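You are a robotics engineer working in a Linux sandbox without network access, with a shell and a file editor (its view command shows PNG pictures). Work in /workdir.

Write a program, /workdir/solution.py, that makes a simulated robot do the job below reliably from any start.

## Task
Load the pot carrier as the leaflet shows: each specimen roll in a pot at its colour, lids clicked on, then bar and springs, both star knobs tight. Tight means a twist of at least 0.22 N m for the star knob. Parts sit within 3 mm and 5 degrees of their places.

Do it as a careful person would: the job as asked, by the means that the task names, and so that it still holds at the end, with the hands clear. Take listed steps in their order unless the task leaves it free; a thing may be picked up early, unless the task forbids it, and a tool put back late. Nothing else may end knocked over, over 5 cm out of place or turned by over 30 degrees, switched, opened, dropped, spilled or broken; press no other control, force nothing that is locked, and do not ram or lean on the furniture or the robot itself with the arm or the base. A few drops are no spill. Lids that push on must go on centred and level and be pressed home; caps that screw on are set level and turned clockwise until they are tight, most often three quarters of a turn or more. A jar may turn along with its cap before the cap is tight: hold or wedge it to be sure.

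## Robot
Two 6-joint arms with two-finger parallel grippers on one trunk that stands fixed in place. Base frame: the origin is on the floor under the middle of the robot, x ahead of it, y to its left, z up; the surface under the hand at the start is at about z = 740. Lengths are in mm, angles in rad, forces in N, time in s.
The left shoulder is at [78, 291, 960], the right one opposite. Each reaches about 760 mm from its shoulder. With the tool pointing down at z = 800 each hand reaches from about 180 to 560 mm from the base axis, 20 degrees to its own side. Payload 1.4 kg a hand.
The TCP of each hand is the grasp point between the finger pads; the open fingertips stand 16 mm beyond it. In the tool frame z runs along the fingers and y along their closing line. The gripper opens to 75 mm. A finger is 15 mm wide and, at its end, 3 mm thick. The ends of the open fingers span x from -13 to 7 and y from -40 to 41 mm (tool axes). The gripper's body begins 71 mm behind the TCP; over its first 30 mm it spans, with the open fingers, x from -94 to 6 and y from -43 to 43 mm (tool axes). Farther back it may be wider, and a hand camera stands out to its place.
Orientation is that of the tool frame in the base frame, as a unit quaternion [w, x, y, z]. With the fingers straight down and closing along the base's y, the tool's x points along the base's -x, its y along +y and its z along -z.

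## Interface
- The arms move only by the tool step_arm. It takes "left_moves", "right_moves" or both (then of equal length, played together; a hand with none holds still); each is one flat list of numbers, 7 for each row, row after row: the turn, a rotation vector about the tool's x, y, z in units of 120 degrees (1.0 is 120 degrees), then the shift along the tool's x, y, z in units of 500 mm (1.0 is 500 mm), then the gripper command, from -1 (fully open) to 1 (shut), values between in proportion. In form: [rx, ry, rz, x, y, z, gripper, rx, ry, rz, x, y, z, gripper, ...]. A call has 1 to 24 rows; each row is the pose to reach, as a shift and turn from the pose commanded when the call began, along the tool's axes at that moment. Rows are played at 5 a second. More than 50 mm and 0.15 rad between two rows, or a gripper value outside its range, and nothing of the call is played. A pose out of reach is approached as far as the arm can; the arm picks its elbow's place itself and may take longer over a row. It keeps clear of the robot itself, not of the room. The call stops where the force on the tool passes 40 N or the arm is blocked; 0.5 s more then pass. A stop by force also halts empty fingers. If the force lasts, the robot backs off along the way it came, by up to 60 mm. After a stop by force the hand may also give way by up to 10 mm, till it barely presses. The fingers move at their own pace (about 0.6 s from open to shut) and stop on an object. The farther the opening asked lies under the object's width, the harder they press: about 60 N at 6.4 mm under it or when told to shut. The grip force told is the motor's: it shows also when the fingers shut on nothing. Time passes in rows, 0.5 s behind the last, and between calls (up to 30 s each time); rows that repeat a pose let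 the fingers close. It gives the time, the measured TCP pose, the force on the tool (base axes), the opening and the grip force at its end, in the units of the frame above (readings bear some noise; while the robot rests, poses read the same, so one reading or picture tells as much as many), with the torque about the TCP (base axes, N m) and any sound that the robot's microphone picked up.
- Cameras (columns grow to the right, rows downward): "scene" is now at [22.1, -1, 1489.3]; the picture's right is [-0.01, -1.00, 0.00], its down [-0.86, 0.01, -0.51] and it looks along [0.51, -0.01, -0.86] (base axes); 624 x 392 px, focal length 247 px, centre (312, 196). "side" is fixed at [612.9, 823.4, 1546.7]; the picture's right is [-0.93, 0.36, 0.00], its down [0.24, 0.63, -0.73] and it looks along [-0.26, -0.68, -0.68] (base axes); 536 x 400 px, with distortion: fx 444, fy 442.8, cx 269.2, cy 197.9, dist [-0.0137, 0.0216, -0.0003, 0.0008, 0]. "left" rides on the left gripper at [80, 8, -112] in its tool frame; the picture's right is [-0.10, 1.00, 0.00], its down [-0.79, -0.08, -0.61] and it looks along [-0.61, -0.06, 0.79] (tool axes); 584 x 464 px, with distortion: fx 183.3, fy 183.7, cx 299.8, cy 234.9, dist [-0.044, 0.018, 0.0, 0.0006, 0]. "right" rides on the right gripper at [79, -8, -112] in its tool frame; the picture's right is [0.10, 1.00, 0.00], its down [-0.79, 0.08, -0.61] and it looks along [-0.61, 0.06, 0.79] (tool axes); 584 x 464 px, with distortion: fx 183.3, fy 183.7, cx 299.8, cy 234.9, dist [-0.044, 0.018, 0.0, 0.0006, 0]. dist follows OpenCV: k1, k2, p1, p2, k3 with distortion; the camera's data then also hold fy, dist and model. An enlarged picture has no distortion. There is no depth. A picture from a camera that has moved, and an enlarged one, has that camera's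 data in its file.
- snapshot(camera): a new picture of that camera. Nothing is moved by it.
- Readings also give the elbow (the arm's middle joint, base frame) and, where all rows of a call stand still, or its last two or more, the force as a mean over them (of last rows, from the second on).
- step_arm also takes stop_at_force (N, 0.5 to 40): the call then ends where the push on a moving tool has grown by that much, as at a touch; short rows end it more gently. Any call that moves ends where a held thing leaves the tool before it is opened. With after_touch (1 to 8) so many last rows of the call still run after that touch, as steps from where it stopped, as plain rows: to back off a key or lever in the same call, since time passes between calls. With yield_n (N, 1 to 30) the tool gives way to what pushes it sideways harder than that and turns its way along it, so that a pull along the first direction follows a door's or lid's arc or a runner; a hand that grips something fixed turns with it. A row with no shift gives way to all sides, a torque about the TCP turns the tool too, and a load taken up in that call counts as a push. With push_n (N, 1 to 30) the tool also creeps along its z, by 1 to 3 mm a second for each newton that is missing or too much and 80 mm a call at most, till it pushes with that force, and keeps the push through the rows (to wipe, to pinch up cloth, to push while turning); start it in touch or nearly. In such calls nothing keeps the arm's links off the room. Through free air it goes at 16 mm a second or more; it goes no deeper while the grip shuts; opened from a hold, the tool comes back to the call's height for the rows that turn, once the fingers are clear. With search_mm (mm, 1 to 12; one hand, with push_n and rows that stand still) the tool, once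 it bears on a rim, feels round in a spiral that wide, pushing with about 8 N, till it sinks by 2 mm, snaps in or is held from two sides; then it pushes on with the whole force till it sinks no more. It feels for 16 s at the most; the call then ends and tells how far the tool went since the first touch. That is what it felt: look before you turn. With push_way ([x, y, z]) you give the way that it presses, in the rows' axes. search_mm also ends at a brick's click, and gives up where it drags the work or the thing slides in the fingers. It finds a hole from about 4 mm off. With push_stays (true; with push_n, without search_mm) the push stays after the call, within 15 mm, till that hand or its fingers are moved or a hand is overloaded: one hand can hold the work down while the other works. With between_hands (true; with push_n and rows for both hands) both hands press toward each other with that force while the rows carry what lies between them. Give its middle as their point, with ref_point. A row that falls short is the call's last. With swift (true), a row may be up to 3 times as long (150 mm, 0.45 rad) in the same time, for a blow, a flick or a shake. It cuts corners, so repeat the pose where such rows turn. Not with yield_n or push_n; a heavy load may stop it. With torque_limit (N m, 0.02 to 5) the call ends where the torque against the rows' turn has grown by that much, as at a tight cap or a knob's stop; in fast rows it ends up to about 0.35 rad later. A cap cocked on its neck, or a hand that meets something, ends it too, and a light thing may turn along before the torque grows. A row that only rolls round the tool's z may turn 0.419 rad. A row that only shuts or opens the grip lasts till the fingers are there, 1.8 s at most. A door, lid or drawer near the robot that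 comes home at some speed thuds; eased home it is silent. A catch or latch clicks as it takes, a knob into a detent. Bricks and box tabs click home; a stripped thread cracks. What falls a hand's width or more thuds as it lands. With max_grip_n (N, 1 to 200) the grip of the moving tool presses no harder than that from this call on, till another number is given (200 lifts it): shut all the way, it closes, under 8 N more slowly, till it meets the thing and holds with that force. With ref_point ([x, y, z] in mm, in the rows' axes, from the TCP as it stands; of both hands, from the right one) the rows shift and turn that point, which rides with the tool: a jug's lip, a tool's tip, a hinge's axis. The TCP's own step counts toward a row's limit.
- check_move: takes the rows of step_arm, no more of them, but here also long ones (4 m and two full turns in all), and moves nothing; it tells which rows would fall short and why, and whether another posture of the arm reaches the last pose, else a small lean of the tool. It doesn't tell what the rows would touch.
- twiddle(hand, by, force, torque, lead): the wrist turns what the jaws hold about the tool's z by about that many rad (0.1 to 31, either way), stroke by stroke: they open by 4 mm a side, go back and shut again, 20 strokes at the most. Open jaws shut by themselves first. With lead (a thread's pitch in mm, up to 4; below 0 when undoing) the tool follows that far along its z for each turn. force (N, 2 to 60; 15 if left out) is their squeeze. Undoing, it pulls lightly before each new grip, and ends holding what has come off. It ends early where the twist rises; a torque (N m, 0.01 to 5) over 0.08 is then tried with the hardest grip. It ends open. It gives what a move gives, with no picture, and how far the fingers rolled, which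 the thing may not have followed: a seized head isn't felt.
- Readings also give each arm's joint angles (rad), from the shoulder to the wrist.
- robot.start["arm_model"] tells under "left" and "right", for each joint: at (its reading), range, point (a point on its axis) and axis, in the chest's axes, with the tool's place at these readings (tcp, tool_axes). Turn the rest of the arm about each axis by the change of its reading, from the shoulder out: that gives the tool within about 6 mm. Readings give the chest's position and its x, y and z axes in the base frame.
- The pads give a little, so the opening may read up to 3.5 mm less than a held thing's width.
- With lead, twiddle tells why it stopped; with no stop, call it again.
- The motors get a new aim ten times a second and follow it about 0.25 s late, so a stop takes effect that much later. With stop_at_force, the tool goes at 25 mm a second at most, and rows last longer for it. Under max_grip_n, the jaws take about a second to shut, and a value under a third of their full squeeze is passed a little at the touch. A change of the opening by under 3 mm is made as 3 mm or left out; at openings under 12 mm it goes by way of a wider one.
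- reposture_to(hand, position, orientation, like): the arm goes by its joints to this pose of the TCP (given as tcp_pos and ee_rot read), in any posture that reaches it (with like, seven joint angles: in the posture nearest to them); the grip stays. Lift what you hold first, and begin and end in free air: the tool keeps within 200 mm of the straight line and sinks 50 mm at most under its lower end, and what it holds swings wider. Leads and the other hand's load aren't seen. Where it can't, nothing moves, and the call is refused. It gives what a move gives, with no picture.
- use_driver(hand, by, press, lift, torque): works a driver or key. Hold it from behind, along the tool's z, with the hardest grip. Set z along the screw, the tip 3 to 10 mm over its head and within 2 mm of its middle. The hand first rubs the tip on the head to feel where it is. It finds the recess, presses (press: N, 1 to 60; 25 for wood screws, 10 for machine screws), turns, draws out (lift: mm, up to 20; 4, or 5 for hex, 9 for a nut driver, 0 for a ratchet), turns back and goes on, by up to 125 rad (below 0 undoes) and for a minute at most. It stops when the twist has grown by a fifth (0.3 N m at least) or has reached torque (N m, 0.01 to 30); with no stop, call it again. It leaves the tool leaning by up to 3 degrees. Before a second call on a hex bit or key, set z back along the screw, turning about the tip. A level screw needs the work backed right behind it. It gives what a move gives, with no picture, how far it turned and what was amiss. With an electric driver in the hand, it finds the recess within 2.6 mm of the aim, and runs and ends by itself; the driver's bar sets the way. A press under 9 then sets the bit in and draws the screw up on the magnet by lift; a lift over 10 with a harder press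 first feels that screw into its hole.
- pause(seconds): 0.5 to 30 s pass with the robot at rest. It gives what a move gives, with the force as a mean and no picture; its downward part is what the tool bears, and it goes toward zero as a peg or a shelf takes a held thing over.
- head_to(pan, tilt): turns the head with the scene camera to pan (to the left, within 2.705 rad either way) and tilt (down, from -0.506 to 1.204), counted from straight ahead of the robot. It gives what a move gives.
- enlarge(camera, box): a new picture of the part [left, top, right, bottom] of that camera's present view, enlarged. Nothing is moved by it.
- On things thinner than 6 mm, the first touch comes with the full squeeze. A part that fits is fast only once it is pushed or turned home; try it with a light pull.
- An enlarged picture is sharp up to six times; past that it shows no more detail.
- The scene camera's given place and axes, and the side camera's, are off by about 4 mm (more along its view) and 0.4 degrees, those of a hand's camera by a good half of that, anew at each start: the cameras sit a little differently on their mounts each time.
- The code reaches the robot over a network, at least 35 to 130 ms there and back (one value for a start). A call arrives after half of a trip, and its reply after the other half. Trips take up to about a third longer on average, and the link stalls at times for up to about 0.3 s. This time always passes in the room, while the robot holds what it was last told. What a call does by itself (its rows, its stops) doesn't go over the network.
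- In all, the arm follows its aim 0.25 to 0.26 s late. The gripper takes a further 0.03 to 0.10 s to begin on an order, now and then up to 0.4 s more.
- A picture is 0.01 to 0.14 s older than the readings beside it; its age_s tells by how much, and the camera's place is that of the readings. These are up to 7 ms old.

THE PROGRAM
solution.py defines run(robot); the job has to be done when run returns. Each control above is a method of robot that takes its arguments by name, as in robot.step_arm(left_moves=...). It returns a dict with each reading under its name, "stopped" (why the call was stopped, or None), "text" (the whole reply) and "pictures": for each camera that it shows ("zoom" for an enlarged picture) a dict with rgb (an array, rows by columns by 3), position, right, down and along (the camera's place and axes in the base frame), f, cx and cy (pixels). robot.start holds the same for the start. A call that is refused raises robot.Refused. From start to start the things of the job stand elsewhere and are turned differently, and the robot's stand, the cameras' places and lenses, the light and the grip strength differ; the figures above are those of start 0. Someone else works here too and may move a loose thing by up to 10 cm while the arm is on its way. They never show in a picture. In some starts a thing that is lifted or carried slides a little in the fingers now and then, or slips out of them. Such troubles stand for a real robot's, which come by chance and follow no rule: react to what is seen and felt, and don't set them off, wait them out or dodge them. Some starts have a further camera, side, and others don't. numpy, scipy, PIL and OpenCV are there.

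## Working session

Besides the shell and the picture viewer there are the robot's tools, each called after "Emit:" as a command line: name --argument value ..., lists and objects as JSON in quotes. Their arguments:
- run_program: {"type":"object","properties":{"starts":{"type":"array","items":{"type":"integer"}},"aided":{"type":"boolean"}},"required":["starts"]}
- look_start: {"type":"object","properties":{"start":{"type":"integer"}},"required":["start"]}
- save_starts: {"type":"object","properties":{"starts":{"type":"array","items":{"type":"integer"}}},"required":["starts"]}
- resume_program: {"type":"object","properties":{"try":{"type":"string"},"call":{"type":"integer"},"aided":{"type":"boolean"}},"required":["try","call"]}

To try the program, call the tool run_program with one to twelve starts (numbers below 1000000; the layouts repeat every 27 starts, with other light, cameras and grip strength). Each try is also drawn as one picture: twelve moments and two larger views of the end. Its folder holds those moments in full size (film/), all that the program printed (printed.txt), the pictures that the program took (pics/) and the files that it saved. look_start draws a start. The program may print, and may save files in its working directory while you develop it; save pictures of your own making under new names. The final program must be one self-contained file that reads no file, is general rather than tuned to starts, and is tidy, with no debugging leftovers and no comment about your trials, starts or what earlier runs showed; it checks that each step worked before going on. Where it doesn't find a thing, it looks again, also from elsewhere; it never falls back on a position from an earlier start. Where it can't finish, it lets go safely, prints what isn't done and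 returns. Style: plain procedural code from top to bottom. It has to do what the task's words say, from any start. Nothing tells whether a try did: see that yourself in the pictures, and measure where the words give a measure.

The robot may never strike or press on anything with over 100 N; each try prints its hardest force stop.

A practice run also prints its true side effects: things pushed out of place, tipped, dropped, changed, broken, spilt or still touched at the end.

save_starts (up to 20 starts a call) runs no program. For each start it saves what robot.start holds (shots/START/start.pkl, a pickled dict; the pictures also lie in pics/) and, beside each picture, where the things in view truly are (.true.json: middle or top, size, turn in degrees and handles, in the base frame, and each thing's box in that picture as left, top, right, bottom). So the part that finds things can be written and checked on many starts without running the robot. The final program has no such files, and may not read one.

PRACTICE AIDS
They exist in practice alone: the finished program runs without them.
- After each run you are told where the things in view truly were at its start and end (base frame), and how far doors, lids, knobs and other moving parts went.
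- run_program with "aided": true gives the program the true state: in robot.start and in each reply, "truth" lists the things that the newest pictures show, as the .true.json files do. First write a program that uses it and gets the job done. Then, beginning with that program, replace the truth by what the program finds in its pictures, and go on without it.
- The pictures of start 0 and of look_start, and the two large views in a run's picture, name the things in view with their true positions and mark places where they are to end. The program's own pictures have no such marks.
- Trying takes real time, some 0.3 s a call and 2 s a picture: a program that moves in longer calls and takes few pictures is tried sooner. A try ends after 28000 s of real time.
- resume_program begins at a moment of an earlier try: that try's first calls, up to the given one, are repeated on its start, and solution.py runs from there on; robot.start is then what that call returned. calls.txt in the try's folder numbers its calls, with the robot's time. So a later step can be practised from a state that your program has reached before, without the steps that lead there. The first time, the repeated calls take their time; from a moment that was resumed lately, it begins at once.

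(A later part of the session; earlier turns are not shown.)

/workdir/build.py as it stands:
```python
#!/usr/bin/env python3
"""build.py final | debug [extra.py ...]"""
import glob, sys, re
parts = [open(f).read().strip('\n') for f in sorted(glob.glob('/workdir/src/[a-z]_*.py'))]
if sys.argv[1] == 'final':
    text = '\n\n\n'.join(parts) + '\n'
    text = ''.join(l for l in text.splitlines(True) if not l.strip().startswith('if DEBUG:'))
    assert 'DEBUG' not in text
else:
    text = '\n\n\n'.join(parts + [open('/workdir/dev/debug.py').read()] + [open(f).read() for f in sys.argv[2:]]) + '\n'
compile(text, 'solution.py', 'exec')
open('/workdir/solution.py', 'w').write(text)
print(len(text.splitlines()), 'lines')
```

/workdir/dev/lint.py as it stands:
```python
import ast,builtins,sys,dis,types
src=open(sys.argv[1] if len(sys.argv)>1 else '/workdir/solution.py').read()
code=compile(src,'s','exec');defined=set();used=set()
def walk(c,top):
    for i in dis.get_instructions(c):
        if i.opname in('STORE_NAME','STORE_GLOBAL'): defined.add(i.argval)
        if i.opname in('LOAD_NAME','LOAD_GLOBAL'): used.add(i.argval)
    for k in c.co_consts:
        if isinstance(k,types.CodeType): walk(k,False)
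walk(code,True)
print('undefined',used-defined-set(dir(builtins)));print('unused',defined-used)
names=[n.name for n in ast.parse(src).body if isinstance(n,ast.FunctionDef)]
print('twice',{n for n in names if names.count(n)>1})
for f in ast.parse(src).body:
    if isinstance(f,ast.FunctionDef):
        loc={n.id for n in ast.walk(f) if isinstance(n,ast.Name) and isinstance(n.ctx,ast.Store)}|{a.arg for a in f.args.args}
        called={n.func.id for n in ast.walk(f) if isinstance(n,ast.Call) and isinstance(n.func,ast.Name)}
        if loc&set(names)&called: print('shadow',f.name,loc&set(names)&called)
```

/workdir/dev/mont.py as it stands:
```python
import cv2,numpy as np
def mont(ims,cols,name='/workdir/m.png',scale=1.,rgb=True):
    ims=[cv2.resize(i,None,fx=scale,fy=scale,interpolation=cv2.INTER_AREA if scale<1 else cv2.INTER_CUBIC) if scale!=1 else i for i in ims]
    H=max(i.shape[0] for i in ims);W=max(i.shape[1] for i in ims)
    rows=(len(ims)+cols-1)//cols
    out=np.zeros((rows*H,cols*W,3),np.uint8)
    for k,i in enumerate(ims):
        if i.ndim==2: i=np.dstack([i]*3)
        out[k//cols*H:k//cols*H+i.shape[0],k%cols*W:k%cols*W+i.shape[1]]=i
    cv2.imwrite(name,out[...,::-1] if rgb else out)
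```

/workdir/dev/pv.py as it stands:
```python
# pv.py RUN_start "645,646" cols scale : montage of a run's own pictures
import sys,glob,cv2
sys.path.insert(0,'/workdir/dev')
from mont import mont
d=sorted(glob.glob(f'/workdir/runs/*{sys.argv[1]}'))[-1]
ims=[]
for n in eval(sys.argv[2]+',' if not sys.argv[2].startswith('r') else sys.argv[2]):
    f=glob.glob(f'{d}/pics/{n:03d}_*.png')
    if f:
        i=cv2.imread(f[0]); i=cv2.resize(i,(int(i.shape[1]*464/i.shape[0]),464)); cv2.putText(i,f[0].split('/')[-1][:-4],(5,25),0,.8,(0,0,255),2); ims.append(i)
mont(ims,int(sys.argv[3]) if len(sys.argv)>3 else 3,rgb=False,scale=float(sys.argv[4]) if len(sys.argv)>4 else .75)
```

```bash
cd /workdir && awk '/^fetch lid/,/^checkpoint load_lid|MISHAP/' runs/028_start162/log.txt | grep -v "call \|settle\|  way\|  push" | cut -c1-190 | head -120
```

```text
fetch lid 3 [ 498.58 -312.78  748.  ] 0 3.66 right [ 0. 40.] False
   look 168 {'lid 3': (1.0, 0.99)}
   head 170 {}
   look 172 {'lid 3': (1.0, 0.98)}
   side 1.01
   look 176 {'lid 3': (1.0, 0.78)}
   yaw 0 1.22
   low way [32, 32, 32, 36, 44, 44, 44, 44, 44, 46, 46, 46, 46, 71, 96, 124, 125, 130]
   look 178 {'lid 3': (0.74, 0.98)}
   in hand [0.74 0.98] [ 0.04 -0.05 -0.53] [ 0.03 -0.57  0.  ]
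   look 180 {'lid 3': (0.74, 0.98)}
   in hand [0.74 0.98] [ 0.08 -0.05 -0.63] [ 0.02 -0.79  0.  ]
   peck 0 7.0 [2.14 3.36 6.51]
   look 182 {'lid 3': (0.74, 0.98)}
   in hand [0.74 0.98] [ 0.1  -0.05 -0.63] [ 0.03 -0.81  0.  ]
   look 184 {'lid 3': (0.74, 0.98)}
   in hand [0.74 0.98] [ 0.13 -0.05 -0.65] [ 0.03 -0.86  0.  ]
   peck 1 7.0 [2.35 1.48 6.19]
   peck 2 7.0 [0.54 0.08 5.42]
   peck 3 7.0 [-1.08 -0.21 -0.35]
   down [-1.94 -0.5  -1.03]
placed lid 3 clicked 771.4
checkpoint load_lid-108 771.4 cpu 63 rss 261
fetch lid 4 [ 532.06 -225.49  748.  ] 0 1.16 right [60. 35.] False
   look 186 {'lid 4': (1.0, 0.98)}
   head 188 {}
   look 190 {'carrier': (1.0, 0.54), 'lid 4': (1.0, 0.88)}
   side 1.0
   look 194 {'lid 4': (1.0, 0.84)}
   yaw 0 0.28
   low way [33, 33, 33, 41, 45, 46, 46, 46, 46, 47, 63, 87, 112, 124, 130, 130]
   look 196 {'lid 4': (0.74, 0.88), 'pot 1': (0.41, 0.58), 'pot 2': (0.72, 0.48)}
   in hand [0.74 0.88] [-0.25  0.01 -1.01] [-0.05 -0.68  0.  ]
   look 198 {'lid 4': (0.74, 1.0), 'pot 1': (0.44, 0.56)}
   in hand [0.74 1.  ] [-0.35 -0.02 -1.  ] [-0.14 -0.86  0.  ]
   peck 0 7.0 [0.3  0.41 3.07]
   down [-0.52 -0.15 -1.9 ]
placed lid 4 clicked 831.8
checkpoint load_lid-36 831.8 cpu 66 rss 261
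fetch lid 2 [ 695.2 -283.2  748. ] 0 2.92 right [ 0. 40.] False
   look 200 {'lid 2': (1.0, 0.98)}
   head 202 {}
   look 204 {'lid 2': (1.0, 0.98)}
   side 0.94
   look 208 {'lid 2': (1.0, 0.65)}
   yaw 6 0.29
   low way [30, 30, 30, 30, 30, 30, 34, 42, 42, 42, 42, 46, 69, 93, 116, 122, 125, 128]
   look 210 {'lid 2': (0.72, 0.91), 'pot 3': (0.85, 0.56)}
   in hand [0.72 0.91] [-0.05 -0.04 -0.65] [ 0.03 -0.48  0.  ]
   look 212 {'lid 2': (0.72, 0.96), 'lid 4': (0.57, 0.55), 'pot 3': (0.43, 0.6)}
   in hand [0.72 0.96] [ 0.01 -0.05 -0.75] [ 0.05 -0.86  0.  ]
   peck 0 7.0 [4.58 1.59 5.95]
   look 214 {'lid 2': (0.72, 0.96), 'pot 3': (0.34, 0.41)}
   in hand [0.72 0.96] [ 0.06 -0.06 -0.76] [ 0.06 -1.    0.  ]
   peck 1 7.0 [0.27 0.04 4.87]
   peck 2 7.0 [2.48 1.26 5.72]
   peck 3 7.0 [0.38 1.54 5.72]
   look 216 {'lid 2': (0.72, 0.97), 'lid 4': (0.51, 0.56)}
   in hand [0.72 0.97] [ 0.1  -0.06 -0.76] [ 0.07 -1.02  0.  ]
   look 218 {'lid 2': (0.72, 0.97), 'lid 4': (0.57, 0.5)}
   in hand [0.72 0.97] [ 0.14 -0.06 -0.79] [ 0.09 -1.05  0.  ]
   look 220 {'lid 2': (0.72, 0.99), 'lid 4': (0.57, 0.5)}
   in hand [0.72 0.99] [ 0.15 -0.07 -0.8 ] [ 0.09 -1.03  0.  ]
   peck 4 7.0 [4.72 2.38 5.63]
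   peck 5 7.0 [ 2.56 -0.62  5.99]
   peck 6 7.0 [0.13 1.09 4.68]
   peck 7 7.0 [3.28 0.79 5.68]
   look 222 {'lid 2': (0.72, 0.96)}
   in hand [0.72 0.96] [ 0.16 -0.06 -0.76] [ 0.1  -1.05  0.  ]
   peck 8 7.0 [5.78 1.81 5.12]
   peck 9 7.0 [0.08 1.84 5.33]
   peck 10 7.0 [2.22 3.33 5.35]
   peck 11 7.0 [ 1.44 -0.77  5.12]
   look 224 {'lid 2': (0.72, 0.97), 'lid 4': (0.57, 0.5)}
   in hand [0.72 0.97] [ 0.18 -0.07 -0.76] [ 0.11 -1.04  0.  ]
   look 226 {'lid 2': (0.72, 0.97), 'lid 4': (0.54, 0.58)}
   in hand [0.72 0.97] [ 0.21 -0.07 -0.78] [ 0.12 -1.06  0.  ]
   peck 12 7.0 [4.85 3.95 5.5 ]
   peck 13 7.0 [ 0.07 -0.9   4.55]
   peck 14 7.0 [1.15 3.33 5.52]
   peck 15 7.0 [ 3.64 -1.28  5.93]
MISHAP the lid 2 does not go in 1014.4 {'call': 518, 'pic': 226} 
fetch lid 1 [ 690.99 -122.99  748.  ] 0 4.07 right [24. 50.] (array([ 458.04, -331.15,  740.  ]), array([0., 0., 1.]))
   look 239 {'lid 1': (1.0, 1.0), 'lid 4': (0.35, 0.0)}
   head 241 {}
   look 243 {'carrier': (1.0, 0.53), 'lid 1': (1.0, 0.99)}
   side 1.02
   look 247 {'lid 1': (1.0, 0.5)}
   low way [32, 32, 32, 32, 32, 32, 32, 32, 32, 32, 36, 40]
   look 249 {'lid 1': (0.76, 0.96)}
   in hand [0.76 0.96] [ 0.1  -0.07 -0.79] [ 0.06 -0.72  0.  ]
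   look 251 {'lid 1': (1.0, 0.92)}
fetch lid 1 [ 461.5  -332.04  748.  ] 0 0.73 right [ 0. 30.] False
   look 253 {'lid 1': (1.0, 0.99)}
   head 255 {}
   look 257 {'lid 1': (1.0, 0.98)}
   side 1.01
   look 261 {'lid 1': (1.0, 0.91)}
   yaw 6 0.29
   low way [33, 33, 33, 33, 41, 45, 47, 47, 47, 73, 98, 125, 125, 131, 131]
   look 263 {'lid 1': (0.75, 0.93), 'pot 3': (0.65, 0.5)}
   in hand [0.75 0.93] [-0.16 -0.06 -0.8 ] [-0.03 -0.75  0.  ]
   look 265 {'lid 1': (0.75, 0.99)}
   in hand [0.75 0.99] [-0.11 -0.09 -0.85] [-0.02 -0.83  0.  ]
   peck 0 7.0 [ 0.02  0.17 -0.47]
   down [ 0.31 -0.08 -1.76]
placed lid 1 clicked 1158.6
checkpoint load_lid36 1158.6 cpu 79 rss 253
fetch lid 2 [ 697.26 -283.44  748.  ] 0 3.83 right [ 0. 50.] (array([ 457.99, -331.24,  740.  ]), array([0., 0., 1.]))
   look 267 {'lid 2': (1.0, 0.98)}
   head 269 {}
   look 271 {'lid 2': (1.0, 0.84)}
   side 1.02
   look 275 {'lid 2': (0.98, 0.44)}
   low way [32, 32, 32, 32, 32, 32, 32, 36, 40]
   look 277 {'lid 2': (0.75, 0.96), 'pot 3': (0.36, 0.5)}
   in hand [0.75 0.96] [ 0.16 -0.05 -0.7 ] [ 0.14 -0.62  0.  ]
   look 279 {'lid 2': (1.0, 0.86)}
fetch lid 2 [ 461.57 -332.22  748.  ] 0 0.61 right [ 0. 20.] False
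   look 281 {'lid 2': (1.0, 1.0)}
```

```bash
cd /workdir && cat > dev/t24.py <<'E'
import glob,re,collections,sys
S=collections.defaultdict(list)
for f in sorted(glob.glob(f'runs/{sys.argv[1]}_*/log.txt')):
    cur=None
    for l in open(f):
        m=re.match(r'fetch (\w+ ?\w*) \[.*\] (\d+) ([\d.inf]+) (left|right) \[ *(-?\d+)\. +(-?\d+)\.\] False',l)
        if m:
            kind='roll' if 'roll' in m[1] else m[1].split()[0]; cur=[kind,int(m[6]),0]; continue
        if cur and l.startswith('   peck'): cur[2]+=1
        if cur and l.startswith(('checkpoint','MISHAP')):
            if cur[2]: S[cur[0],cur[1]].append(cur[2])
            cur=None
for k in sorted(S):
    v=S[k]; print(k,len(v),'mean %.1f'%(sum(v)/len(v)),'>4:',sorted(x for x in v if x>4))
E
python3 dev/t24.py "02[678]" | grep -v "mean 1.0"
```

```text
('knob', 25) 3 mean 1.3 >4: []
('knob', 35) 16 mean 2.0 >4: [14]
('knob', 40) 14 mean 1.3 >4: []
('lid', 15) 11 mean 1.5 >4: [6]
('lid', 20) 16 mean 1.2 >4: []
('lid', 25) 16 mean 1.6 >4: [5]
('lid', 30) 17 mean 1.6 >4: []
('lid', 35) 48 mean 2.0 >4: [5, 6, 10, 14]
('lid', 40) 26 mean 2.1 >4: [16]
('lid', 50) 3 mean 6.0 >4: [14]
('pot', 15) 14 mean 1.1 >4: []
('pot', 25) 16 mean 1.1 >4: []
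('pot', 30) 18 mean 1.3 >4: [5]
('pot', 35) 33 mean 1.7 >4: [16]
('pot', 40) 26 mean 1.2 >4: []
('pot', 45) 15 mean 1.9 >4: [7]
('pot', 55) 2 mean 3.5 >4: [6]
('roll', 35) 19 mean 1.1 >4: []
('roll', 40) 19 mean 1.3 >4: [6]
('roll', 45) 12 mean 1.2 >4: []
('spring', 10) 6 mean 1.3 >4: []
('spring', 15) 10 mean 1.1 >4: []
('spring', 30) 6 mean 4.0 >4: [16]
('spring', 35) 18 mean 4.2 >4: [8, 16, 16, 16]
('spring', 40) 7 mean 1.4 >4: []
('spring', 45) 6 mean 3.7 >4: [16]
```

```bash
cd /workdir && ./build.py final && python3 dev/lint.py && cp solution.py final_cand.py && ./build.py debug
```

```text
2361 lines
undefined set()
unused {'run'}
twice set()
2472 lines
```

Emit:
run_program --starts '[204,212,213,214,215,216,217,218,219,220,221,222]'

```text
start 204: the program ran to its end; ended at 2134 s after 1408 calls; force stops 0; side effects: none; picture: runs/033_start204/film.png
truly, at the start (base frame, mm): small test pot middle [300.0, 381.0, 780.0], turned -134.0 degrees; red specimen roll middle [260.0, 303.0, 772.0], turned -47.0 degrees; small test pot middle [413.0, 288.0, 780.0], turned -37.0 degrees; yellow specimen roll middle [403.0, 411.0, 772.0], turned 98.0 degrees; small test pot middle [521.0, 466.0, 780.0], turned 129.0 degrees; green specimen roll middle [318.0, 299.0, 772.0], turned 83.0 degrees; small test pot middle [522.0, 212.0, 780.0], turned -52.0 degrees; blue specimen roll middle [266.0, 502.0, 772.0], turned 118.0 degrees; clamp bar middle [338.0, 30.0, 747.0], turned -96.0 degrees; clamp spring middle [208.0, -165.0, 750.0], turned -72.0 degrees; clamp spring middle [312.0, -389.0, 750.0], turned 120.0 degrees; test pot lid middle [424.0, -172.0, 748.0], turned -25.0 degrees; test pot lid middle [411.0, -305.0, 748.0],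 turned 37.0 degrees; test pot lid middle [549.0, -142.0, 748.0], turned -105.0 degrees; test pot lid middle [516.0, -294.0, 748.0], turned -94.0 degrees; star knob middle [257.0, -256.0, 752.0], turned 79.0 degrees
truly, at the end (base frame, mm): small test pot middle [450.0, -58.0, 792.0], turned 100.0 degrees; red specimen roll middle [446.0, 159.0, 788.0], turned -51.0 degrees; small test pot middle [451.0, 14.0, 792.0], turned -108.0 degrees; yellow specimen roll middle [450.0, 85.0, 788.0], turned 53.0 degrees; small test pot middle [450.0, 85.0, 792.0], turned 51.0 degrees; green specimen roll middle [450.0, 13.0, 788.0], turned 46.0 degrees; small test pot middle [450.0, 158.0, 792.0], turned -122.0 degrees; blue specimen roll middle [449.0, -58.0, 788.0], turned 8.0 degrees; clamp bar middle [450.0, 51.0, 846.0], turned -90.0 degrees; clamp spring middle [451.0, -115.0, 863.0], turned 33.0 degrees; clamp spring middle [450.0, 215.0, 863.0], turned -93.0 degrees; test pot lid middle [451.0, 14.0, 831.0], turned -54.0 degrees; test pot lid middle [450.0, 158.0, 831.0], turned 87.0 degrees; test pot lid middle [450.0, 85.0, 831.0], turned -78.0 degrees; test pot lid middle [450.0, -58.0, 831.0], turned -40.0 degrees; star knob middle [450.0, -115.0, 886.0], turned 45.0 degrees
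Mishap: the lid 2 is not where it was
The carrier is loaded.

start 212: the program ran to its end; ended at 2280 s after 1552 calls; force stops 0; side effects: none; picture: runs/033_start212/film.png
truly, at the start (base frame, mm): small test pot middle [180.0, 653.0, 780.0], turned 101.0 degrees; red specimen roll middle [166.0, 457.0, 772.0], turned -97.0 degrees; small test pot middle [191.0, 539.0, 780.0], turned -79.0 degrees; yellow specimen roll middle [127.0, 494.0, 772.0], turned -132.0 degrees; small test pot middle [309.0, 751.0, 780.0], turned 173.0 degrees; green specimen roll middle [284.0, 522.0, 772.0], turned 22.0 degrees; small test pot middle [428.0, 550.0, 780.0], turned 138.0 degrees; blue specimen roll middle [83.0, 564.0, 772.0], turned 169.0 degrees; clamp bar middle [375.0, 255.0, 747.0], turned -39.0 degrees; clamp spring middle [547.0, 59.0, 750.0], turned -121.0 degrees; clamp spring middle [628.0, 58.0, 750.0], turned 31.0 degrees; test pot lid middle [566.0, 192.0, 748.0], turned 5.0 degrees; test pot lid middle [706.0, 94.0, 748.0], turned 48.0 degrees; test pot lid middle [759.0, 354.0, 748.0], turned 174.0 degrees; test pot lid middle [742.0, 191.0, 748.0], turned 91.0 degrees; star knob middle [624.0, 128.0, 752.0], turned -128.0 degrees
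truly, at the end (base frame, mm): small test pot middle [484.0, 363.0, 792.0], turned 3.0 degrees; red specimen roll middle [380.0, 467.0, 788.0], turned -170.0 degrees; small test pot middle [537.0, 312.0, 792.0], turned 180.0 degrees; small test pot middle [384.0, 466.0, 792.0], turned -150.0 degrees; green specimen roll middle [485.0, 362.0, 788.0], turned -90.0 degrees; small test pot middle [434.0, 414.0, 792.0], turned 115.0 degrees; blue specimen roll middle [534.0, 315.0, 788.0], turned 110.0 degrees; clamp bar middle [459.0, 388.0, 846.0], turned -45.0 degrees; clamp spring middle [343.0, 505.0, 863.0], turned -64.0 degrees; clamp spring middle [577.0, 272.0, 863.0], turned 51.0 degrees; test pot lid middle [384.0, 466.0, 831.0], turned 51.0 degrees; test pot lid middle [484.0, 363.0, 831.0], turned 75.0 degrees; test pot lid middle [434.0, 414.0, 831.0], turned -145.0 degrees; test pot lid middle [537.0, 312.0, 831.0], turned 78.0 degrees; star knob middle [343.0, 506.0, 886.0], turned -40.0 degrees; star knob middle [576.0, 272.0, 886.0], turned -170.0 degrees
Mishap: the pot 3 is not where it was
Mishap: something seems to have moved: green roll
Mishap: the red roll is not where it was
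Mishap: the lid 1 is not where it was
Mishap: the lid 1 is not where it was
The carrier is loaded.

start 213: the program ran to its end; ended at 2064 s after 1342 calls; force stops 0; side effects: none; picture: runs/033_start213/film.png
truly, at the start (base frame, mm): small test pot middle [388.0, 320.0, 780.0], turned -169.0 degrees; red specimen roll middle [291.0, 235.0, 772.0], turned -135.0 degrees; small test pot middle [543.0, 172.0, 780.0], turned -83.0 degrees; yellow specimen roll middle [411.0, 387.0, 772.0], turned -43.0 degrees; small test pot middle [440.0, 230.0, 780.0], turned 72.0 degrees; green specimen roll middle [352.0, 138.0, 772.0], turned -41.0 degrees; small test pot middle [583.0, 262.0, 780.0], turned 171.0 degrees; blue specimen roll middle [357.0, 220.0, 772.0], turned 176.0 degrees; clamp bar middle [336.0, -84.0, 747.0], turned -84.0 degrees; clamp spring middle [267.0, -257.0, 750.0], turned 87.0 degrees; clamp spring middle [302.0, -450.0, 750.0], turned -129.0 degrees; test pot lid middle [428.0, -262.0, 748.0], turned -71.0 degrees; test pot lid middle [440.0, -464.0, 748.0], turned 62.0 degrees; test pot lid middle [664.0, -304.0, 748.0], turned -144.0 degrees; test pot lid middle [554.0, -474.0, 748.0], turned -154.0 degrees; star knob middle [460.0, -387.0, 752.0], turned -73.0 degrees
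truly, at the end (base frame, mm): small test pot middle [499.0, -86.0, 792.0], turned 140.0 degrees; red specimen roll middle [499.0, 59.0, 788.0], turned -136.0 degrees; small test pot middle [499.0, 58.0, 792.0], turned -157.0 degrees; yellow specimen roll middle [498.0, -14.0, 788.0], turned -93.0 degrees; small test pot middle [499.0, -158.0, 792.0], turned 36.0 degrees; green specimen roll middle [499.0, -87.0, 788.0], turned -72.0 degrees; small test pot middle [500.0, -14.0, 792.0], turned 121.0 degrees; blue specimen roll middle [501.0, -158.0, 788.0], turned 98.0 degrees; clamp bar middle [500.0, -49.0, 846.0], turned -90.0 degrees; clamp spring middle [501.0, -214.0, 863.0], turned 39.0 degrees; clamp spring middle [501.0, 115.0, 863.0], turned -6.0 degrees; test pot lid middle [500.0, -14.0, 831.0], turned -62.0 degrees; test pot lid middle [499.0, -158.0, 831.0], turned 103.0 degrees; test pot lid middle [499.0, -86.0, 831.0], turned -112.0 degrees; test pot lid middle [499.0, 58.0, 831.0], turned -83.0 degrees; star knob middle [500.0, -215.0, 886.0], turned -32.0 degrees
The carrier is loaded.

start 214: the program ran to its end; ended at 2190 s after 1368 calls; force stops 0; side effects: none; picture: runs/033_start214/film.png
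truly, at the start (base frame, mm): small test pot middle [476.0, 412.0, 780.0], turned -101.0 degrees; red specimen roll middle [321.0, 369.0, 772.0], turned -121.0 degrees; small test pot middle [497.0, 324.0, 780.0], turned 22.0 degrees; yellow specimen roll middle [377.0, 443.0, 772.0], turned 163.0 degrees; small test pot middle [632.0, 419.0, 780.0], turned 54.0 degrees; green specimen roll middle [559.0, 200.0, 772.0], turned -16.0 degrees; small test pot middle [722.0, 305.0, 780.0], turned 77.0 degrees; blue specimen roll middle [301.0, 290.0, 772.0], turned -62.0 degrees; clamp bar middle [363.0, 86.0, 747.0], turned -92.0 degrees; clamp spring middle [373.0, -310.0, 750.0], turned 55.0 degrees; clamp spring middle [312.0, -218.0, 750.0], turned 2.0 degrees; test pot lid middle [400.0, -222.0, 748.0], turned -142.0 degrees; test pot lid middle [439.0, -351.0, 748.0], turned 58.0 degrees; test pot lid middle [596.0, -128.0, 748.0], turned -145.0 degrees; test pot lid middle [675.0, -298.0, 748.0], turned 81.0 degrees; star knob middle [301.0, -163.0, 752.0], turned -68.0 degrees
truly, at the end (base frame, mm): small test pot middle [500.0, -58.0, 792.0], turned -178.0 degrees; red specimen roll middle [496.0, 160.0, 788.0], turned -177.0 degrees; small test pot middle [500.0, 14.0, 792.0], turned -38.0 degrees; yellow specimen roll middle [496.0, 86.0, 788.0], turned 112.0 degrees; small test pot middle [500.0, 86.0, 792.0], turned -9.0 degrees; green specimen roll middle [499.0, 12.0, 788.0], turned -49.0 degrees; small test pot middle [499.0, 159.0, 792.0], turned 138.0 degrees; blue specimen roll middle [499.0, -58.0, 788.0], turned -51.0 degrees; clamp bar middle [499.0, 50.0, 846.0], turned -90.0 degrees; clamp spring middle [500.0, 216.0, 863.0], turned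 143.0 degrees; clamp spring middle [499.0, -115.0, 863.0], turned -5.0 degrees; test pot lid middle [500.0, -58.0, 831.0], turned -96.0 degrees; test pot lid middle [499.0, 159.0, 831.0], turned 172.0 degrees; test pot lid middle [500.0, 86.0, 831.0], turned -146.0 degrees; test pot lid middle [500.0, 14.0, 831.0], turned 116.0 degrees; star knob middle [500.0, 215.0, 886.0], turned 11.0 degrees
Mishap: the lid 3 is not where it was
The carrier is loaded.

start 215: the program ran to its end; ended at 2230 s after 1503 calls; force stops 0; side effects: none; picture: runs/033_start215/film.png
truly, at the start (base frame, mm): small test pot middle [580.0, 288.0, 780.0], turned -72.0 degrees; red specimen roll middle [277.0, 126.0, 772.0], turned 173.0 degrees; small test pot middle [503.0, 214.0, 780.0], turned -107.0 degrees; yellow specimen roll middle [400.0, 325.0, 772.0], turned -122.0 degrees; small test pot middle [500.0, 316.0, 780.0], turned -20.0 degrees; green specimen roll middle [430.0, 66.0, 772.0], turned 21.0 degrees; small test pot middle [645.0, 176.0, 780.0], turned -169.0 degrees; blue specimen roll middle [341.0, 138.0, 772.0], turned -174.0 degrees; clamp bar middle [339.0, -100.0, 747.0], turned -102.0 degrees; clamp spring middle [275.0, -327.0, 750.0], turned 131.0 degrees; clamp spring middle [322.0, -362.0, 750.0], turned -39.0 degrees; test pot lid middle [464.0, -297.0, 748.0], turned 74.0 degrees; test pot lid middle [481.0, -448.0, 748.0], turned 175.0 degrees; test pot lid middle [583.0, -280.0, 748.0], turned 90.0 degrees; test pot lid middle [595.0, -390.0, 748.0], turned 165.0 degrees; star knob middle [386.0, -334.0, 752.0], turned -28.0 degrees
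truly, at the end (base frame, mm): small test pot middle [500.0, -14.0, 792.0], turned -121.0 degrees; red specimen roll middle [499.0, 59.0, 788.0], turned -177.0 degrees; small test pot middle [499.0, -158.0, 792.0], turned -167.0 degrees; yellow specimen roll middle [499.0, -14.0, 788.0], turned -162.0 degrees; small test pot middle [500.0, 57.0, 792.0], turned 42.0 degrees; green specimen roll middle [498.0, -87.0, 788.0], turned 26.0 degrees; small test pot middle [499.0, -87.0, 792.0], turned 156.0 degrees; blue specimen roll middle [498.0, -157.0, 788.0], turned 134.0 degrees; clamp bar middle [500.0, -50.0, 846.0], turned -90.0 degrees; clamp spring middle [499.0, -215.0, 863.0], turned -150.0 degrees; clamp spring middle [501.0, 116.0, 863.0], turned 79.0 degrees; test pot lid middle [500.0, 57.0, 831.0], turned 113.0 degrees; test pot lid middle [500.0, -14.0, 831.0], turned -138.0 degrees; test pot lid middle [499.0, -87.0, 831.0], turned 132.0 degrees; test pot lid middle [499.0, -158.0, 831.0], turned -126.0 degrees; star knob middle [500.0, -215.0, 886.0], turned 34.0 degrees
Mishap: the left arm was stopped on its way (stopped in row 16 (left hand): the held thing left the tool; the commanded pose is now the measured one)
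Mishap: the pot 3 is not where it was
Mishap: the pot 1 is not where it was
Mishap: the right arm was stopped on its way (stopped in row 5 (right hand): the held thing left the tool; the commanded pose is now the measured one)
The carrier is loaded.

start 216: the program ran to its end; ended at 2033 s after 1419 calls; force stops 0; side effects: none; picture: runs/033_start216/film.png
truly, at the start (base frame, mm): small test pot middle [455.0, 440.0, 780.0], turned 69.0 degrees; red specimen roll middle [485.0, 345.0, 772.0], turned -11.0 degrees; small test pot middle [507.0, 268.0, 780.0], turned 36.0 degrees; yellow specimen roll middle [360.0, 475.0, 772.0], turned -159.0 degrees; small test pot middle [592.0, 364.0, 780.0], turned 97.0 degrees; green specimen roll middle [357.0, 135.0, 772.0], turned 60.0 degrees; small test pot middle [649.0, 248.0, 780.0], turned 128.0 degrees; blue specimen roll middle [407.0, 334.0, 772.0], turned 175.0 degrees; clamp bar middle [427.0, 21.0, 747.0], turned -96.0 degrees; clamp spring middle [377.0, -193.0, 750.0], turned 92.0 degrees; clamp spring middle [360.0, -364.0, 750.0], turned 80.0 degrees; test pot lid middle [534.0, -224.0, 748.0], turned -101.0 degrees; test pot lid middle [500.0, -312.0, 748.0], turned -79.0 degrees; test pot lid middle [679.0, -77.0, 748.0], turned -33.0 degrees; test pot lid middle [697.0, -282.0, 748.0], turned -75.0 degrees; star knob middle [373.0, -266.0, 752.0], turned -22.0 degrees
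truly, at the end (base frame, mm): small test pot middle [550.0, -36.0, 792.0], turned 3.0 degrees; red specimen roll middle [549.0, 109.0, 788.0], turned -20.0 degrees; small test pot middle [549.0, -108.0, 792.0], turned 0.0 degrees; yellow specimen roll middle [546.0, 38.0, 788.0], turned 143.0 degrees; small test pot middle [550.0, 36.0, 792.0], turned 38.0 degrees; green specimen roll middle [550.0, -37.0, 788.0], turned 33.0 degrees; small test pot middle [549.0, 108.0, 792.0], turned -176.0 degrees; blue specimen roll middle [546.0, -110.0, 788.0], turned 130.0 degrees; clamp bar middle [549.0, 1.0, 846.0], turned -90.0 degrees; clamp spring middle [550.0, 165.0, 863.0], turned 132.0 degrees; clamp spring middle [550.0, -164.0, 863.0], turned 108.0 degrees; test pot lid middle [550.0, 36.0, 831.0], turned -136.0 degrees; test pot lid middle [549.0, 108.0, 831.0], turned -38.0 degrees; test pot lid middle [549.0, -108.0, 831.0], turned -32.0 degrees; test pot lid middle [550.0, -36.0, 831.0], turned -42.0 degrees; star knob middle [550.0, 165.0, 886.0], turned 50.0 degrees
The carrier is loaded.

start 217: the program ran to its end; ended at 2140 s after 1440 calls; force stops 0; side effects: none; picture: runs/033_start217/film.png
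truly, at the start (base frame, mm): small test pot middle [430.0, 377.0, 780.0], turned 20.0 degrees; red specimen roll middle [448.0, 250.0, 772.0], turned 49.0 degrees; small test pot middle [552.0, 318.0, 780.0], turned 106.0 degrees; yellow specimen roll middle [364.0, 435.0, 772.0], turned -45.0 degrees; small test pot middle [649.0, 472.0, 780.0], turned 141.0 degrees; green specimen roll middle [392.0, 180.0, 772.0], turned 59.0 degrees; small test pot middle [630.0, 276.0, 780.0], turned -27.0 degrees; blue specimen roll middle [369.0, 307.0, 772.0], turned -135.0 degrees; clamp bar middle [453.0, 24.0, 747.0], turned -89.0 degrees; clamp spring middle [360.0, -181.0, 750.0], turned -82.0 degrees; clamp spring middle [350.0, -233.0, 750.0], turned 12.0 degrees; test pot lid middle [519.0, -226.0, 748.0], turned 105.0 degrees; test pot lid middle [468.0, -350.0, 748.0], turned 3.0 degrees; test pot lid middle [649.0, -250.0, 748.0], turned -157.0 degrees; test pot lid middle [719.0, -396.0, 748.0], turned 132.0 degrees; star knob middle [431.0, -219.0, 752.0], turned 16.0 degrees
truly, at the end (base frame, mm): small test pot middle [550.0, -58.0, 792.0], turned -34.0 degrees; red specimen roll middle [548.0, 158.0, 788.0], turned 52.0 degrees; small test pot middle [549.0, 14.0, 792.0], turned 50.0 degrees; yellow specimen roll middle [551.0, 85.0, 788.0], turned -92.0 degrees; small test pot middle [549.0, 158.0, 792.0], turned -179.0 degrees; green specimen roll middle [549.0, 14.0, 788.0], turned 48.0 degrees; small test pot middle [550.0, 86.0, 792.0], turned -60.0 degrees; blue specimen roll middle [546.0, -61.0, 788.0], turned -140.0 degrees; clamp bar middle [550.0, 50.0, 846.0], turned -90.0 degrees; clamp spring middle [550.0, 215.0, 863.0], turned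 -35.0 degrees; clamp spring middle [550.0, -116.0, 863.0], turned 20.0 degrees; test pot lid middle [549.0, 158.0, 831.0], turned 126.0 degrees; test pot lid middle [550.0, 86.0, 831.0], turned 49.0 degrees; test pot lid middle [549.0, 14.0, 831.0], turned -129.0 degrees; test pot lid middle [550.0, -58.0, 831.0], turned -154.0 degrees; star knob middle [550.0, -115.0, 886.0], turned 5.0 degrees
The carrier is loaded.

start 218: the program ran to its end; ended at 2161 s after 1496 calls; force stops 0; side effects: none; picture: runs/033_start218/film.png
truly, at the start (base frame, mm): small test pot middle [504.0, 453.0, 780.0], turned -80.0 degrees; red specimen roll middle [329.0, 345.0, 772.0], turned -94.0 degrees; small test pot middle [439.0, 380.0, 780.0], turned 178.0 degrees; yellow specimen roll middle [266.0, 537.0, 772.0], turned 88.0 degrees; small test pot middle [607.0, 385.0, 780.0], turned 146.0 degrees; green specimen roll middle [493.0, 300.0, 772.0], turned -43.0 degrees; small test pot middle [551.0, 151.0, 780.0], turned 102.0 degrees; blue specimen roll middle [379.0, 269.0, 772.0], turned -86.0 degrees; clamp bar middle [283.0, 96.0, 747.0], turned -79.0 degrees; clamp spring middle [230.0, -241.0, 750.0], turned -57.0 degrees; clamp spring middle [393.0, -199.0, 750.0], turned -109.0 degrees; test pot lid middle [324.0, -166.0, 748.0], turned -87.0 degrees; test pot lid middle [523.0, -225.0, 748.0], turned -74.0 degrees; test pot lid middle [585.0, -74.0, 748.0], turned -118.0 degrees; test pot lid middle [629.0, -260.0, 748.0], turned -35.0 degrees; star knob middle [251.0, -133.0, 752.0], turned -74.0 degrees
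truly, at the end (base frame, mm): small test pot middle [450.0, 14.0, 792.0], turned -172.0 degrees; red specimen roll middle [448.0, 157.0, 788.0], turned -165.0 degrees; small test pot middle [449.0, -59.0, 792.0], turned 94.0 degrees; yellow specimen roll middle [445.0, 86.0, 788.0], turned 10.0 degrees; small test pot middle [449.0, 158.0, 792.0], turned 58.0 degrees; green specimen roll middle [448.0, 13.0, 788.0], turned -79.0 degrees; small test pot middle [449.0, 86.0, 792.0], turned 47.0 degrees; blue specimen roll middle [450.0, -59.0, 788.0], turned -111.0 degrees; clamp bar middle [449.0, 49.0, 846.0], turned -90.0 degrees; clamp spring middle [450.0, -116.0, 863.0], turned 25.0 degrees; clamp spring middle [450.0, 214.0, 863.0], turned -65.0 degrees; test pot lid middle [449.0, 158.0, 831.0], turned -83.0 degrees; test pot lid middle [449.0, 86.0, 831.0], turned -38.0 degrees; test pot lid middle [449.0, -59.0, 831.0], turned -79.0 degrees; test pot lid middle [450.0, 14.0, 831.0], turned 1.0 degrees; star knob middle [450.0, -115.0, 886.0], turned -141.0 degrees
Mishap: the bar has not caught both posts
Mishap: the bar has not caught both posts
The carrier is loaded.

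start 219: the program ran to its end; ended at 2152 s after 1459 calls; force stops 0; side effects: none; picture: runs/033_start219/film.png
truly, at the start (base frame, mm): small test pot middle [595.0, 323.0, 780.0], turned -150.0 degrees; red specimen roll middle [436.0, 94.0, 772.0], turned 1.0 degrees; small test pot middle [520.0, 200.0, 780.0], turned -8.0 degrees; yellow specimen roll middle [330.0, 195.0, 772.0], turned -16.0 degrees; small test pot middle [738.0, 231.0, 780.0], turned -76.0 degrees; green specimen roll middle [334.0, 80.0, 772.0], turned 95.0 degrees; small test pot middle [638.0, 106.0, 780.0], turned 88.0 degrees; blue specimen roll middle [511.0, 114.0, 772.0], turned -74.0 degrees; clamp bar middle [417.0, -134.0, 747.0], turned -86.0 degrees; clamp spring middle [475.0, -403.0, 750.0], turned -134.0 degrees; clamp spring middle [326.0, -434.0, 750.0], turned -61.0 degrees; test pot lid middle [509.0, -312.0, 748.0], turned -108.0 degrees; test pot lid middle [537.0, -452.0, 748.0], turned -166.0 degrees; test pot lid middle [670.0, -391.0, 748.0], turned -2.0 degrees; test pot lid middle [790.0, -387.0, 748.0], turned 161.0 degrees; star knob middle [401.0, -399.0, 752.0], turned -164.0 degrees
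truly, at the end (base frame, mm): small test pot middle [549.0, -136.0, 792.0], turned 166.0 degrees; red specimen roll middle [550.0, 8.0, 788.0], turned -12.0 degrees; small test pot middle [550.0, -207.0, 792.0], turned -13.0 degrees; yellow specimen roll middle [548.0, -64.0, 788.0], turned -52.0 degrees; small test pot middle [549.0, 8.0, 792.0], turned -120.0 degrees; green specimen roll middle [549.0, -136.0, 788.0], turned 60.0 degrees; small test pot middle [549.0, -64.0, 792.0], turned 64.0 degrees; blue specimen roll middle [549.0, -207.0, 788.0], turned -118.0 degrees; clamp bar middle [551.0, -99.0, 846.0], turned -90.0 degrees; clamp spring middle [549.0, 66.0, 863.0], turned -90.0 degrees; clamp spring middle [551.0, -265.0, 863.0], turned -19.0 degrees; test pot lid middle [549.0, -136.0, 831.0], turned -131.0 degrees; test pot lid middle [549.0, 8.0, 831.0], turned -116.0 degrees; test pot lid middle [549.0, -64.0, 831.0], turned 46.0 degrees; test pot lid middle [550.0, -207.0, 831.0], turned 123.0 degrees; star knob middle [550.0, -265.0, 886.0], turned -134.0 degrees
The carrier is loaded.

start 220: the program ran to its end; ended at 1984 s after 1291 calls; force stops 0; side effects: none; picture: runs/033_start220/film.png
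truly, at the start (base frame, mm): small test pot middle [354.0, 417.0, 780.0], turned 174.0 degrees; red specimen roll middle [382.0, 279.0, 772.0], turned 73.0 degrees; small test pot middle [483.0, 239.0, 780.0], turned -99.0 degrees; yellow specimen roll middle [311.0, 334.0, 772.0], turned 80.0 degrees; small test pot middle [484.0, 359.0, 780.0], turned -172.0 degrees; green specimen roll middle [349.0, 180.0, 772.0], turned -149.0 degrees; small test pot middle [648.0, 252.0, 780.0], turned -7.0 degrees; blue specimen roll middle [271.0, 207.0, 772.0], turned 151.0 degrees; clamp bar middle [419.0, -26.0, 747.0], turned -87.0 degrees; clamp spring middle [326.0, -190.0, 750.0], turned 140.0 degrees; clamp spring middle [348.0, -485.0, 750.0], turned 89.0 degrees; test pot lid middle [388.0, -283.0, 748.0], turned 76.0 degrees; test pot lid middle [532.0, -350.0, 748.0], turned 106.0 degrees; test pot lid middle [689.0, -381.0, 748.0], turned -88.0 degrees; test pot lid middle [585.0, -462.0, 748.0], turned 163.0 degrees; star knob middle [310.0, -243.0, 752.0], turned -117.0 degrees
truly, at the end (base frame, mm): small test pot middle [499.0, -14.0, 792.0], turned 72.0 degrees; red specimen roll middle [500.0, 57.0, 788.0], turned 24.0 degrees; small test pot middle [500.0, -158.0, 792.0], turned -137.0 degrees; yellow specimen roll middle [499.0, -13.0, 788.0], turned 85.0 degrees; small test pot middle [500.0, -87.0, 792.0], turned 109.0 degrees; green specimen roll middle [496.0, -85.0, 788.0], turned 178.0 degrees; small test pot middle [499.0, 58.0, 792.0], turned 46.0 degrees; blue specimen roll middle [499.0, -159.0, 788.0], turned 83.0 degrees; clamp bar middle [499.0, -50.0, 846.0], turned -90.0 degrees; clamp spring middle [501.0, 115.0, 863.0],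 turned -158.0 degrees; clamp spring middle [501.0, -215.0, 863.0], turned 154.0 degrees; test pot lid middle [499.0, 58.0, 831.0], turned 118.0 degrees; test pot lid middle [499.0, -14.0, 831.0], turned 157.0 degrees; test pot lid middle [500.0, -158.0, 831.0], turned -122.0 degrees; test pot lid middle [500.0, -87.0, 831.0], turned -136.0 degrees; star knob middle [500.0, 115.0, 886.0], turned -44.0 degrees
Mishap: the left arm was stopped on its way (stopped in row 5 (left hand): the held thing left the tool; the commanded pose is now the measured one)
The carrier is loaded.

start 221: the program ran to its end; ended at 2762 s after 1790 calls; force stops 0; side effects: none; picture: runs/033_start221/film.png
truly, at the start (base frame, mm): small test pot middle [537.0, 333.0, 780.0], turned -142.0 degrees; red specimen roll middle [381.0, 254.0, 772.0], turned -14.0 degrees; small test pot middle [410.0, 177.0, 780.0], turned -79.0 degrees; yellow specimen roll middle [524.0, 427.0, 772.0], turned -137.0 degrees; small test pot middle [561.0, 251.0, 780.0], turned -40.0 degrees; green specimen roll middle [541.0, 175.0, 772.0], turned 103.0 degrees; small test pot middle [747.0, 164.0, 780.0], turned -90.0 degrees; blue specimen roll middle [482.0, 222.0, 772.0], turned -178.0 degrees; clamp bar middle [427.0, -67.0, 747.0], turned -89.0 degrees; clamp spring middle [480.0, -260.0, 750.0], turned 134.0 degrees; clamp spring middle [371.0, -410.0, 750.0], turned -113.0 degrees; test pot lid middle [667.0, -212.0, 748.0], turned 99.0 degrees; test pot lid middle [575.0, -381.0, 748.0], turned 30.0 degrees; test pot lid middle [749.0, -199.0, 748.0], turned -179.0 degrees; test pot lid middle [640.0, -475.0, 748.0], turned 16.0 degrees; star knob middle [479.0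, -348.0, 752.0], turned 36.0 degrees
truly, at the end (base frame, mm): small test pot middle [600.0, 58.0, 792.0], turned -145.0 degrees; red specimen roll middle [599.0, 58.0, 788.0], turned -7.0 degrees; small test pot middle [599.0, -158.0, 792.0], turned -178.0 degrees; yellow specimen roll middle [599.0, -11.0, 788.0], turned 136.0 degrees; small test pot middle [600.0, -87.0, 792.0], turned -34.0 degrees; green specimen roll middle [600.0, -88.0, 788.0], turned 80.0 degrees; small test pot middle [599.0, -14.0, 792.0], turned -113.0 degrees; blue specimen roll middle [597.0, -159.0, 788.0], turned 127.0 degrees; clamp bar middle [600.0, -50.0, 846.0], turned -90.0 degrees; clamp spring middle [600.0, -215.0, 863.0], turned 131.0 degrees; clamp spring middle [601.0, 115.0, 863.0], turned -33.0 degrees; test pot lid middle [599.0, -158.0, 831.0], turned 45.0 degrees; test pot lid middle [600.0, 58.0, 831.0], turned 69.0 degrees; test pot lid middle [600.0, -87.0, 831.0], turned -162.0 degrees; test pot lid middle [599.0, -14.0, 831.0], turned 90.0 degrees; star knob middle [600.0, 115.0, 886.0], turned 69.0 degrees
Mishap: the pot 1 is not where it was
Mishap: the right hand does not get to its place
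Mishap: the right arm has met something
Mishap: the lid 4 is not where it was
The carrier is loaded.

start 222: the program ran to its end; ended at 2612 s after 1676 calls; force stops 0; side effects: none; picture: runs/033_start222/film.png
truly, at the start (base frame, mm): small test pot middle [456.0, 312.0, 780.0], turned -158.0 degrees; red specimen roll middle [289.0, 212.0, 772.0], turned 40.0 degrees; small test pot middle [418.0, 230.0, 780.0], turned -178.0 degrees; yellow specimen roll middle [368.0, 426.0, 772.0], turned 72.0 degrees; small test pot middle [588.0, 352.0, 780.0], turned -125.0 degrees; green specimen roll middle [422.0, 110.0, 772.0], turned -85.0 degrees; small test pot middle [607.0, 131.0, 780.0], turned -78.0 degrees; blue specimen roll middle [362.0, 327.0, 772.0], turned 90.0 degrees; clamp bar middle [359.0, -27.0, 747.0], turned -91.0 degrees; clamp spring middle [337.0, -316.0, 750.0], turned 138.0 degrees; clamp spring middle [286.0, -368.0, 750.0], turned -165.0 degrees; test pot lid middle [534.0, -274.0, 748.0], turned -57.0 degrees; test pot lid middle [444.0, -397.0, 748.0], turned -16.0 degrees; test pot lid middle [642.0, -241.0, 748.0], turned 42.0 degrees; test pot lid middle [551.0, -487.0, 748.0], turned 75.0 degrees; star knob middle [449.0, -229.0, 752.0], turned -67.0 degrees
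truly, at the end (base frame, mm): small test pot middle [500.0, 108.0, 792.0], turned 152.0 degrees; red specimen roll middle [497.0, 111.0, 788.0], turned 25.0 degrees; small test pot middle [500.0, -108.0, 792.0], turned 150.0 degrees; yellow specimen roll middle [497.0, 39.0, 788.0], turned 18.0 degrees; small test pot middle [499.0, 36.0, 792.0], turned 168.0 degrees; green specimen roll middle [497.0, -37.0, 788.0], turned -92.0 degrees; small test pot middle [499.0, -36.0, 792.0], turned -109.0 degrees; clamp bar middle [501.0, -1.0, 846.0], turned -90.0 degrees; clamp spring middle [500.0, 165.0, 863.0], turned -135.0 degrees; clamp spring middle [501.0, -165.0, 863.0], turned -93.0 degrees; test pot lid middle [500.0, 108.0, 831.0], turned -17.0 degrees; test pot lid middle [499.0, 36.0, 831.0], turned 26.0 degrees; test pot lid middle [499.0, -36.0, 831.0], turned 73.0 degrees; test pot lid middle [500.0, -108.0, 831.0], turned 170.0 degrees; star knob middle [500.0, -165.0, 886.0], turned -62.0 degrees; star knob middle [500.0, 165.0, 886.0], turned 14.0 degrees
Mishap: the left arm was stopped on its way (stopped in row 7 (left hand): the held thing left the tool; the commanded pose is now the measured one)
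Mishap: something seems to have moved: pot 3
Mishap: the left arm was stopped on its way (stopped in row 6 (left hand): the held thing left the tool; the commanded pose is now the measured one)
Mishap: the left arm has met something
The carrier is loaded.
```

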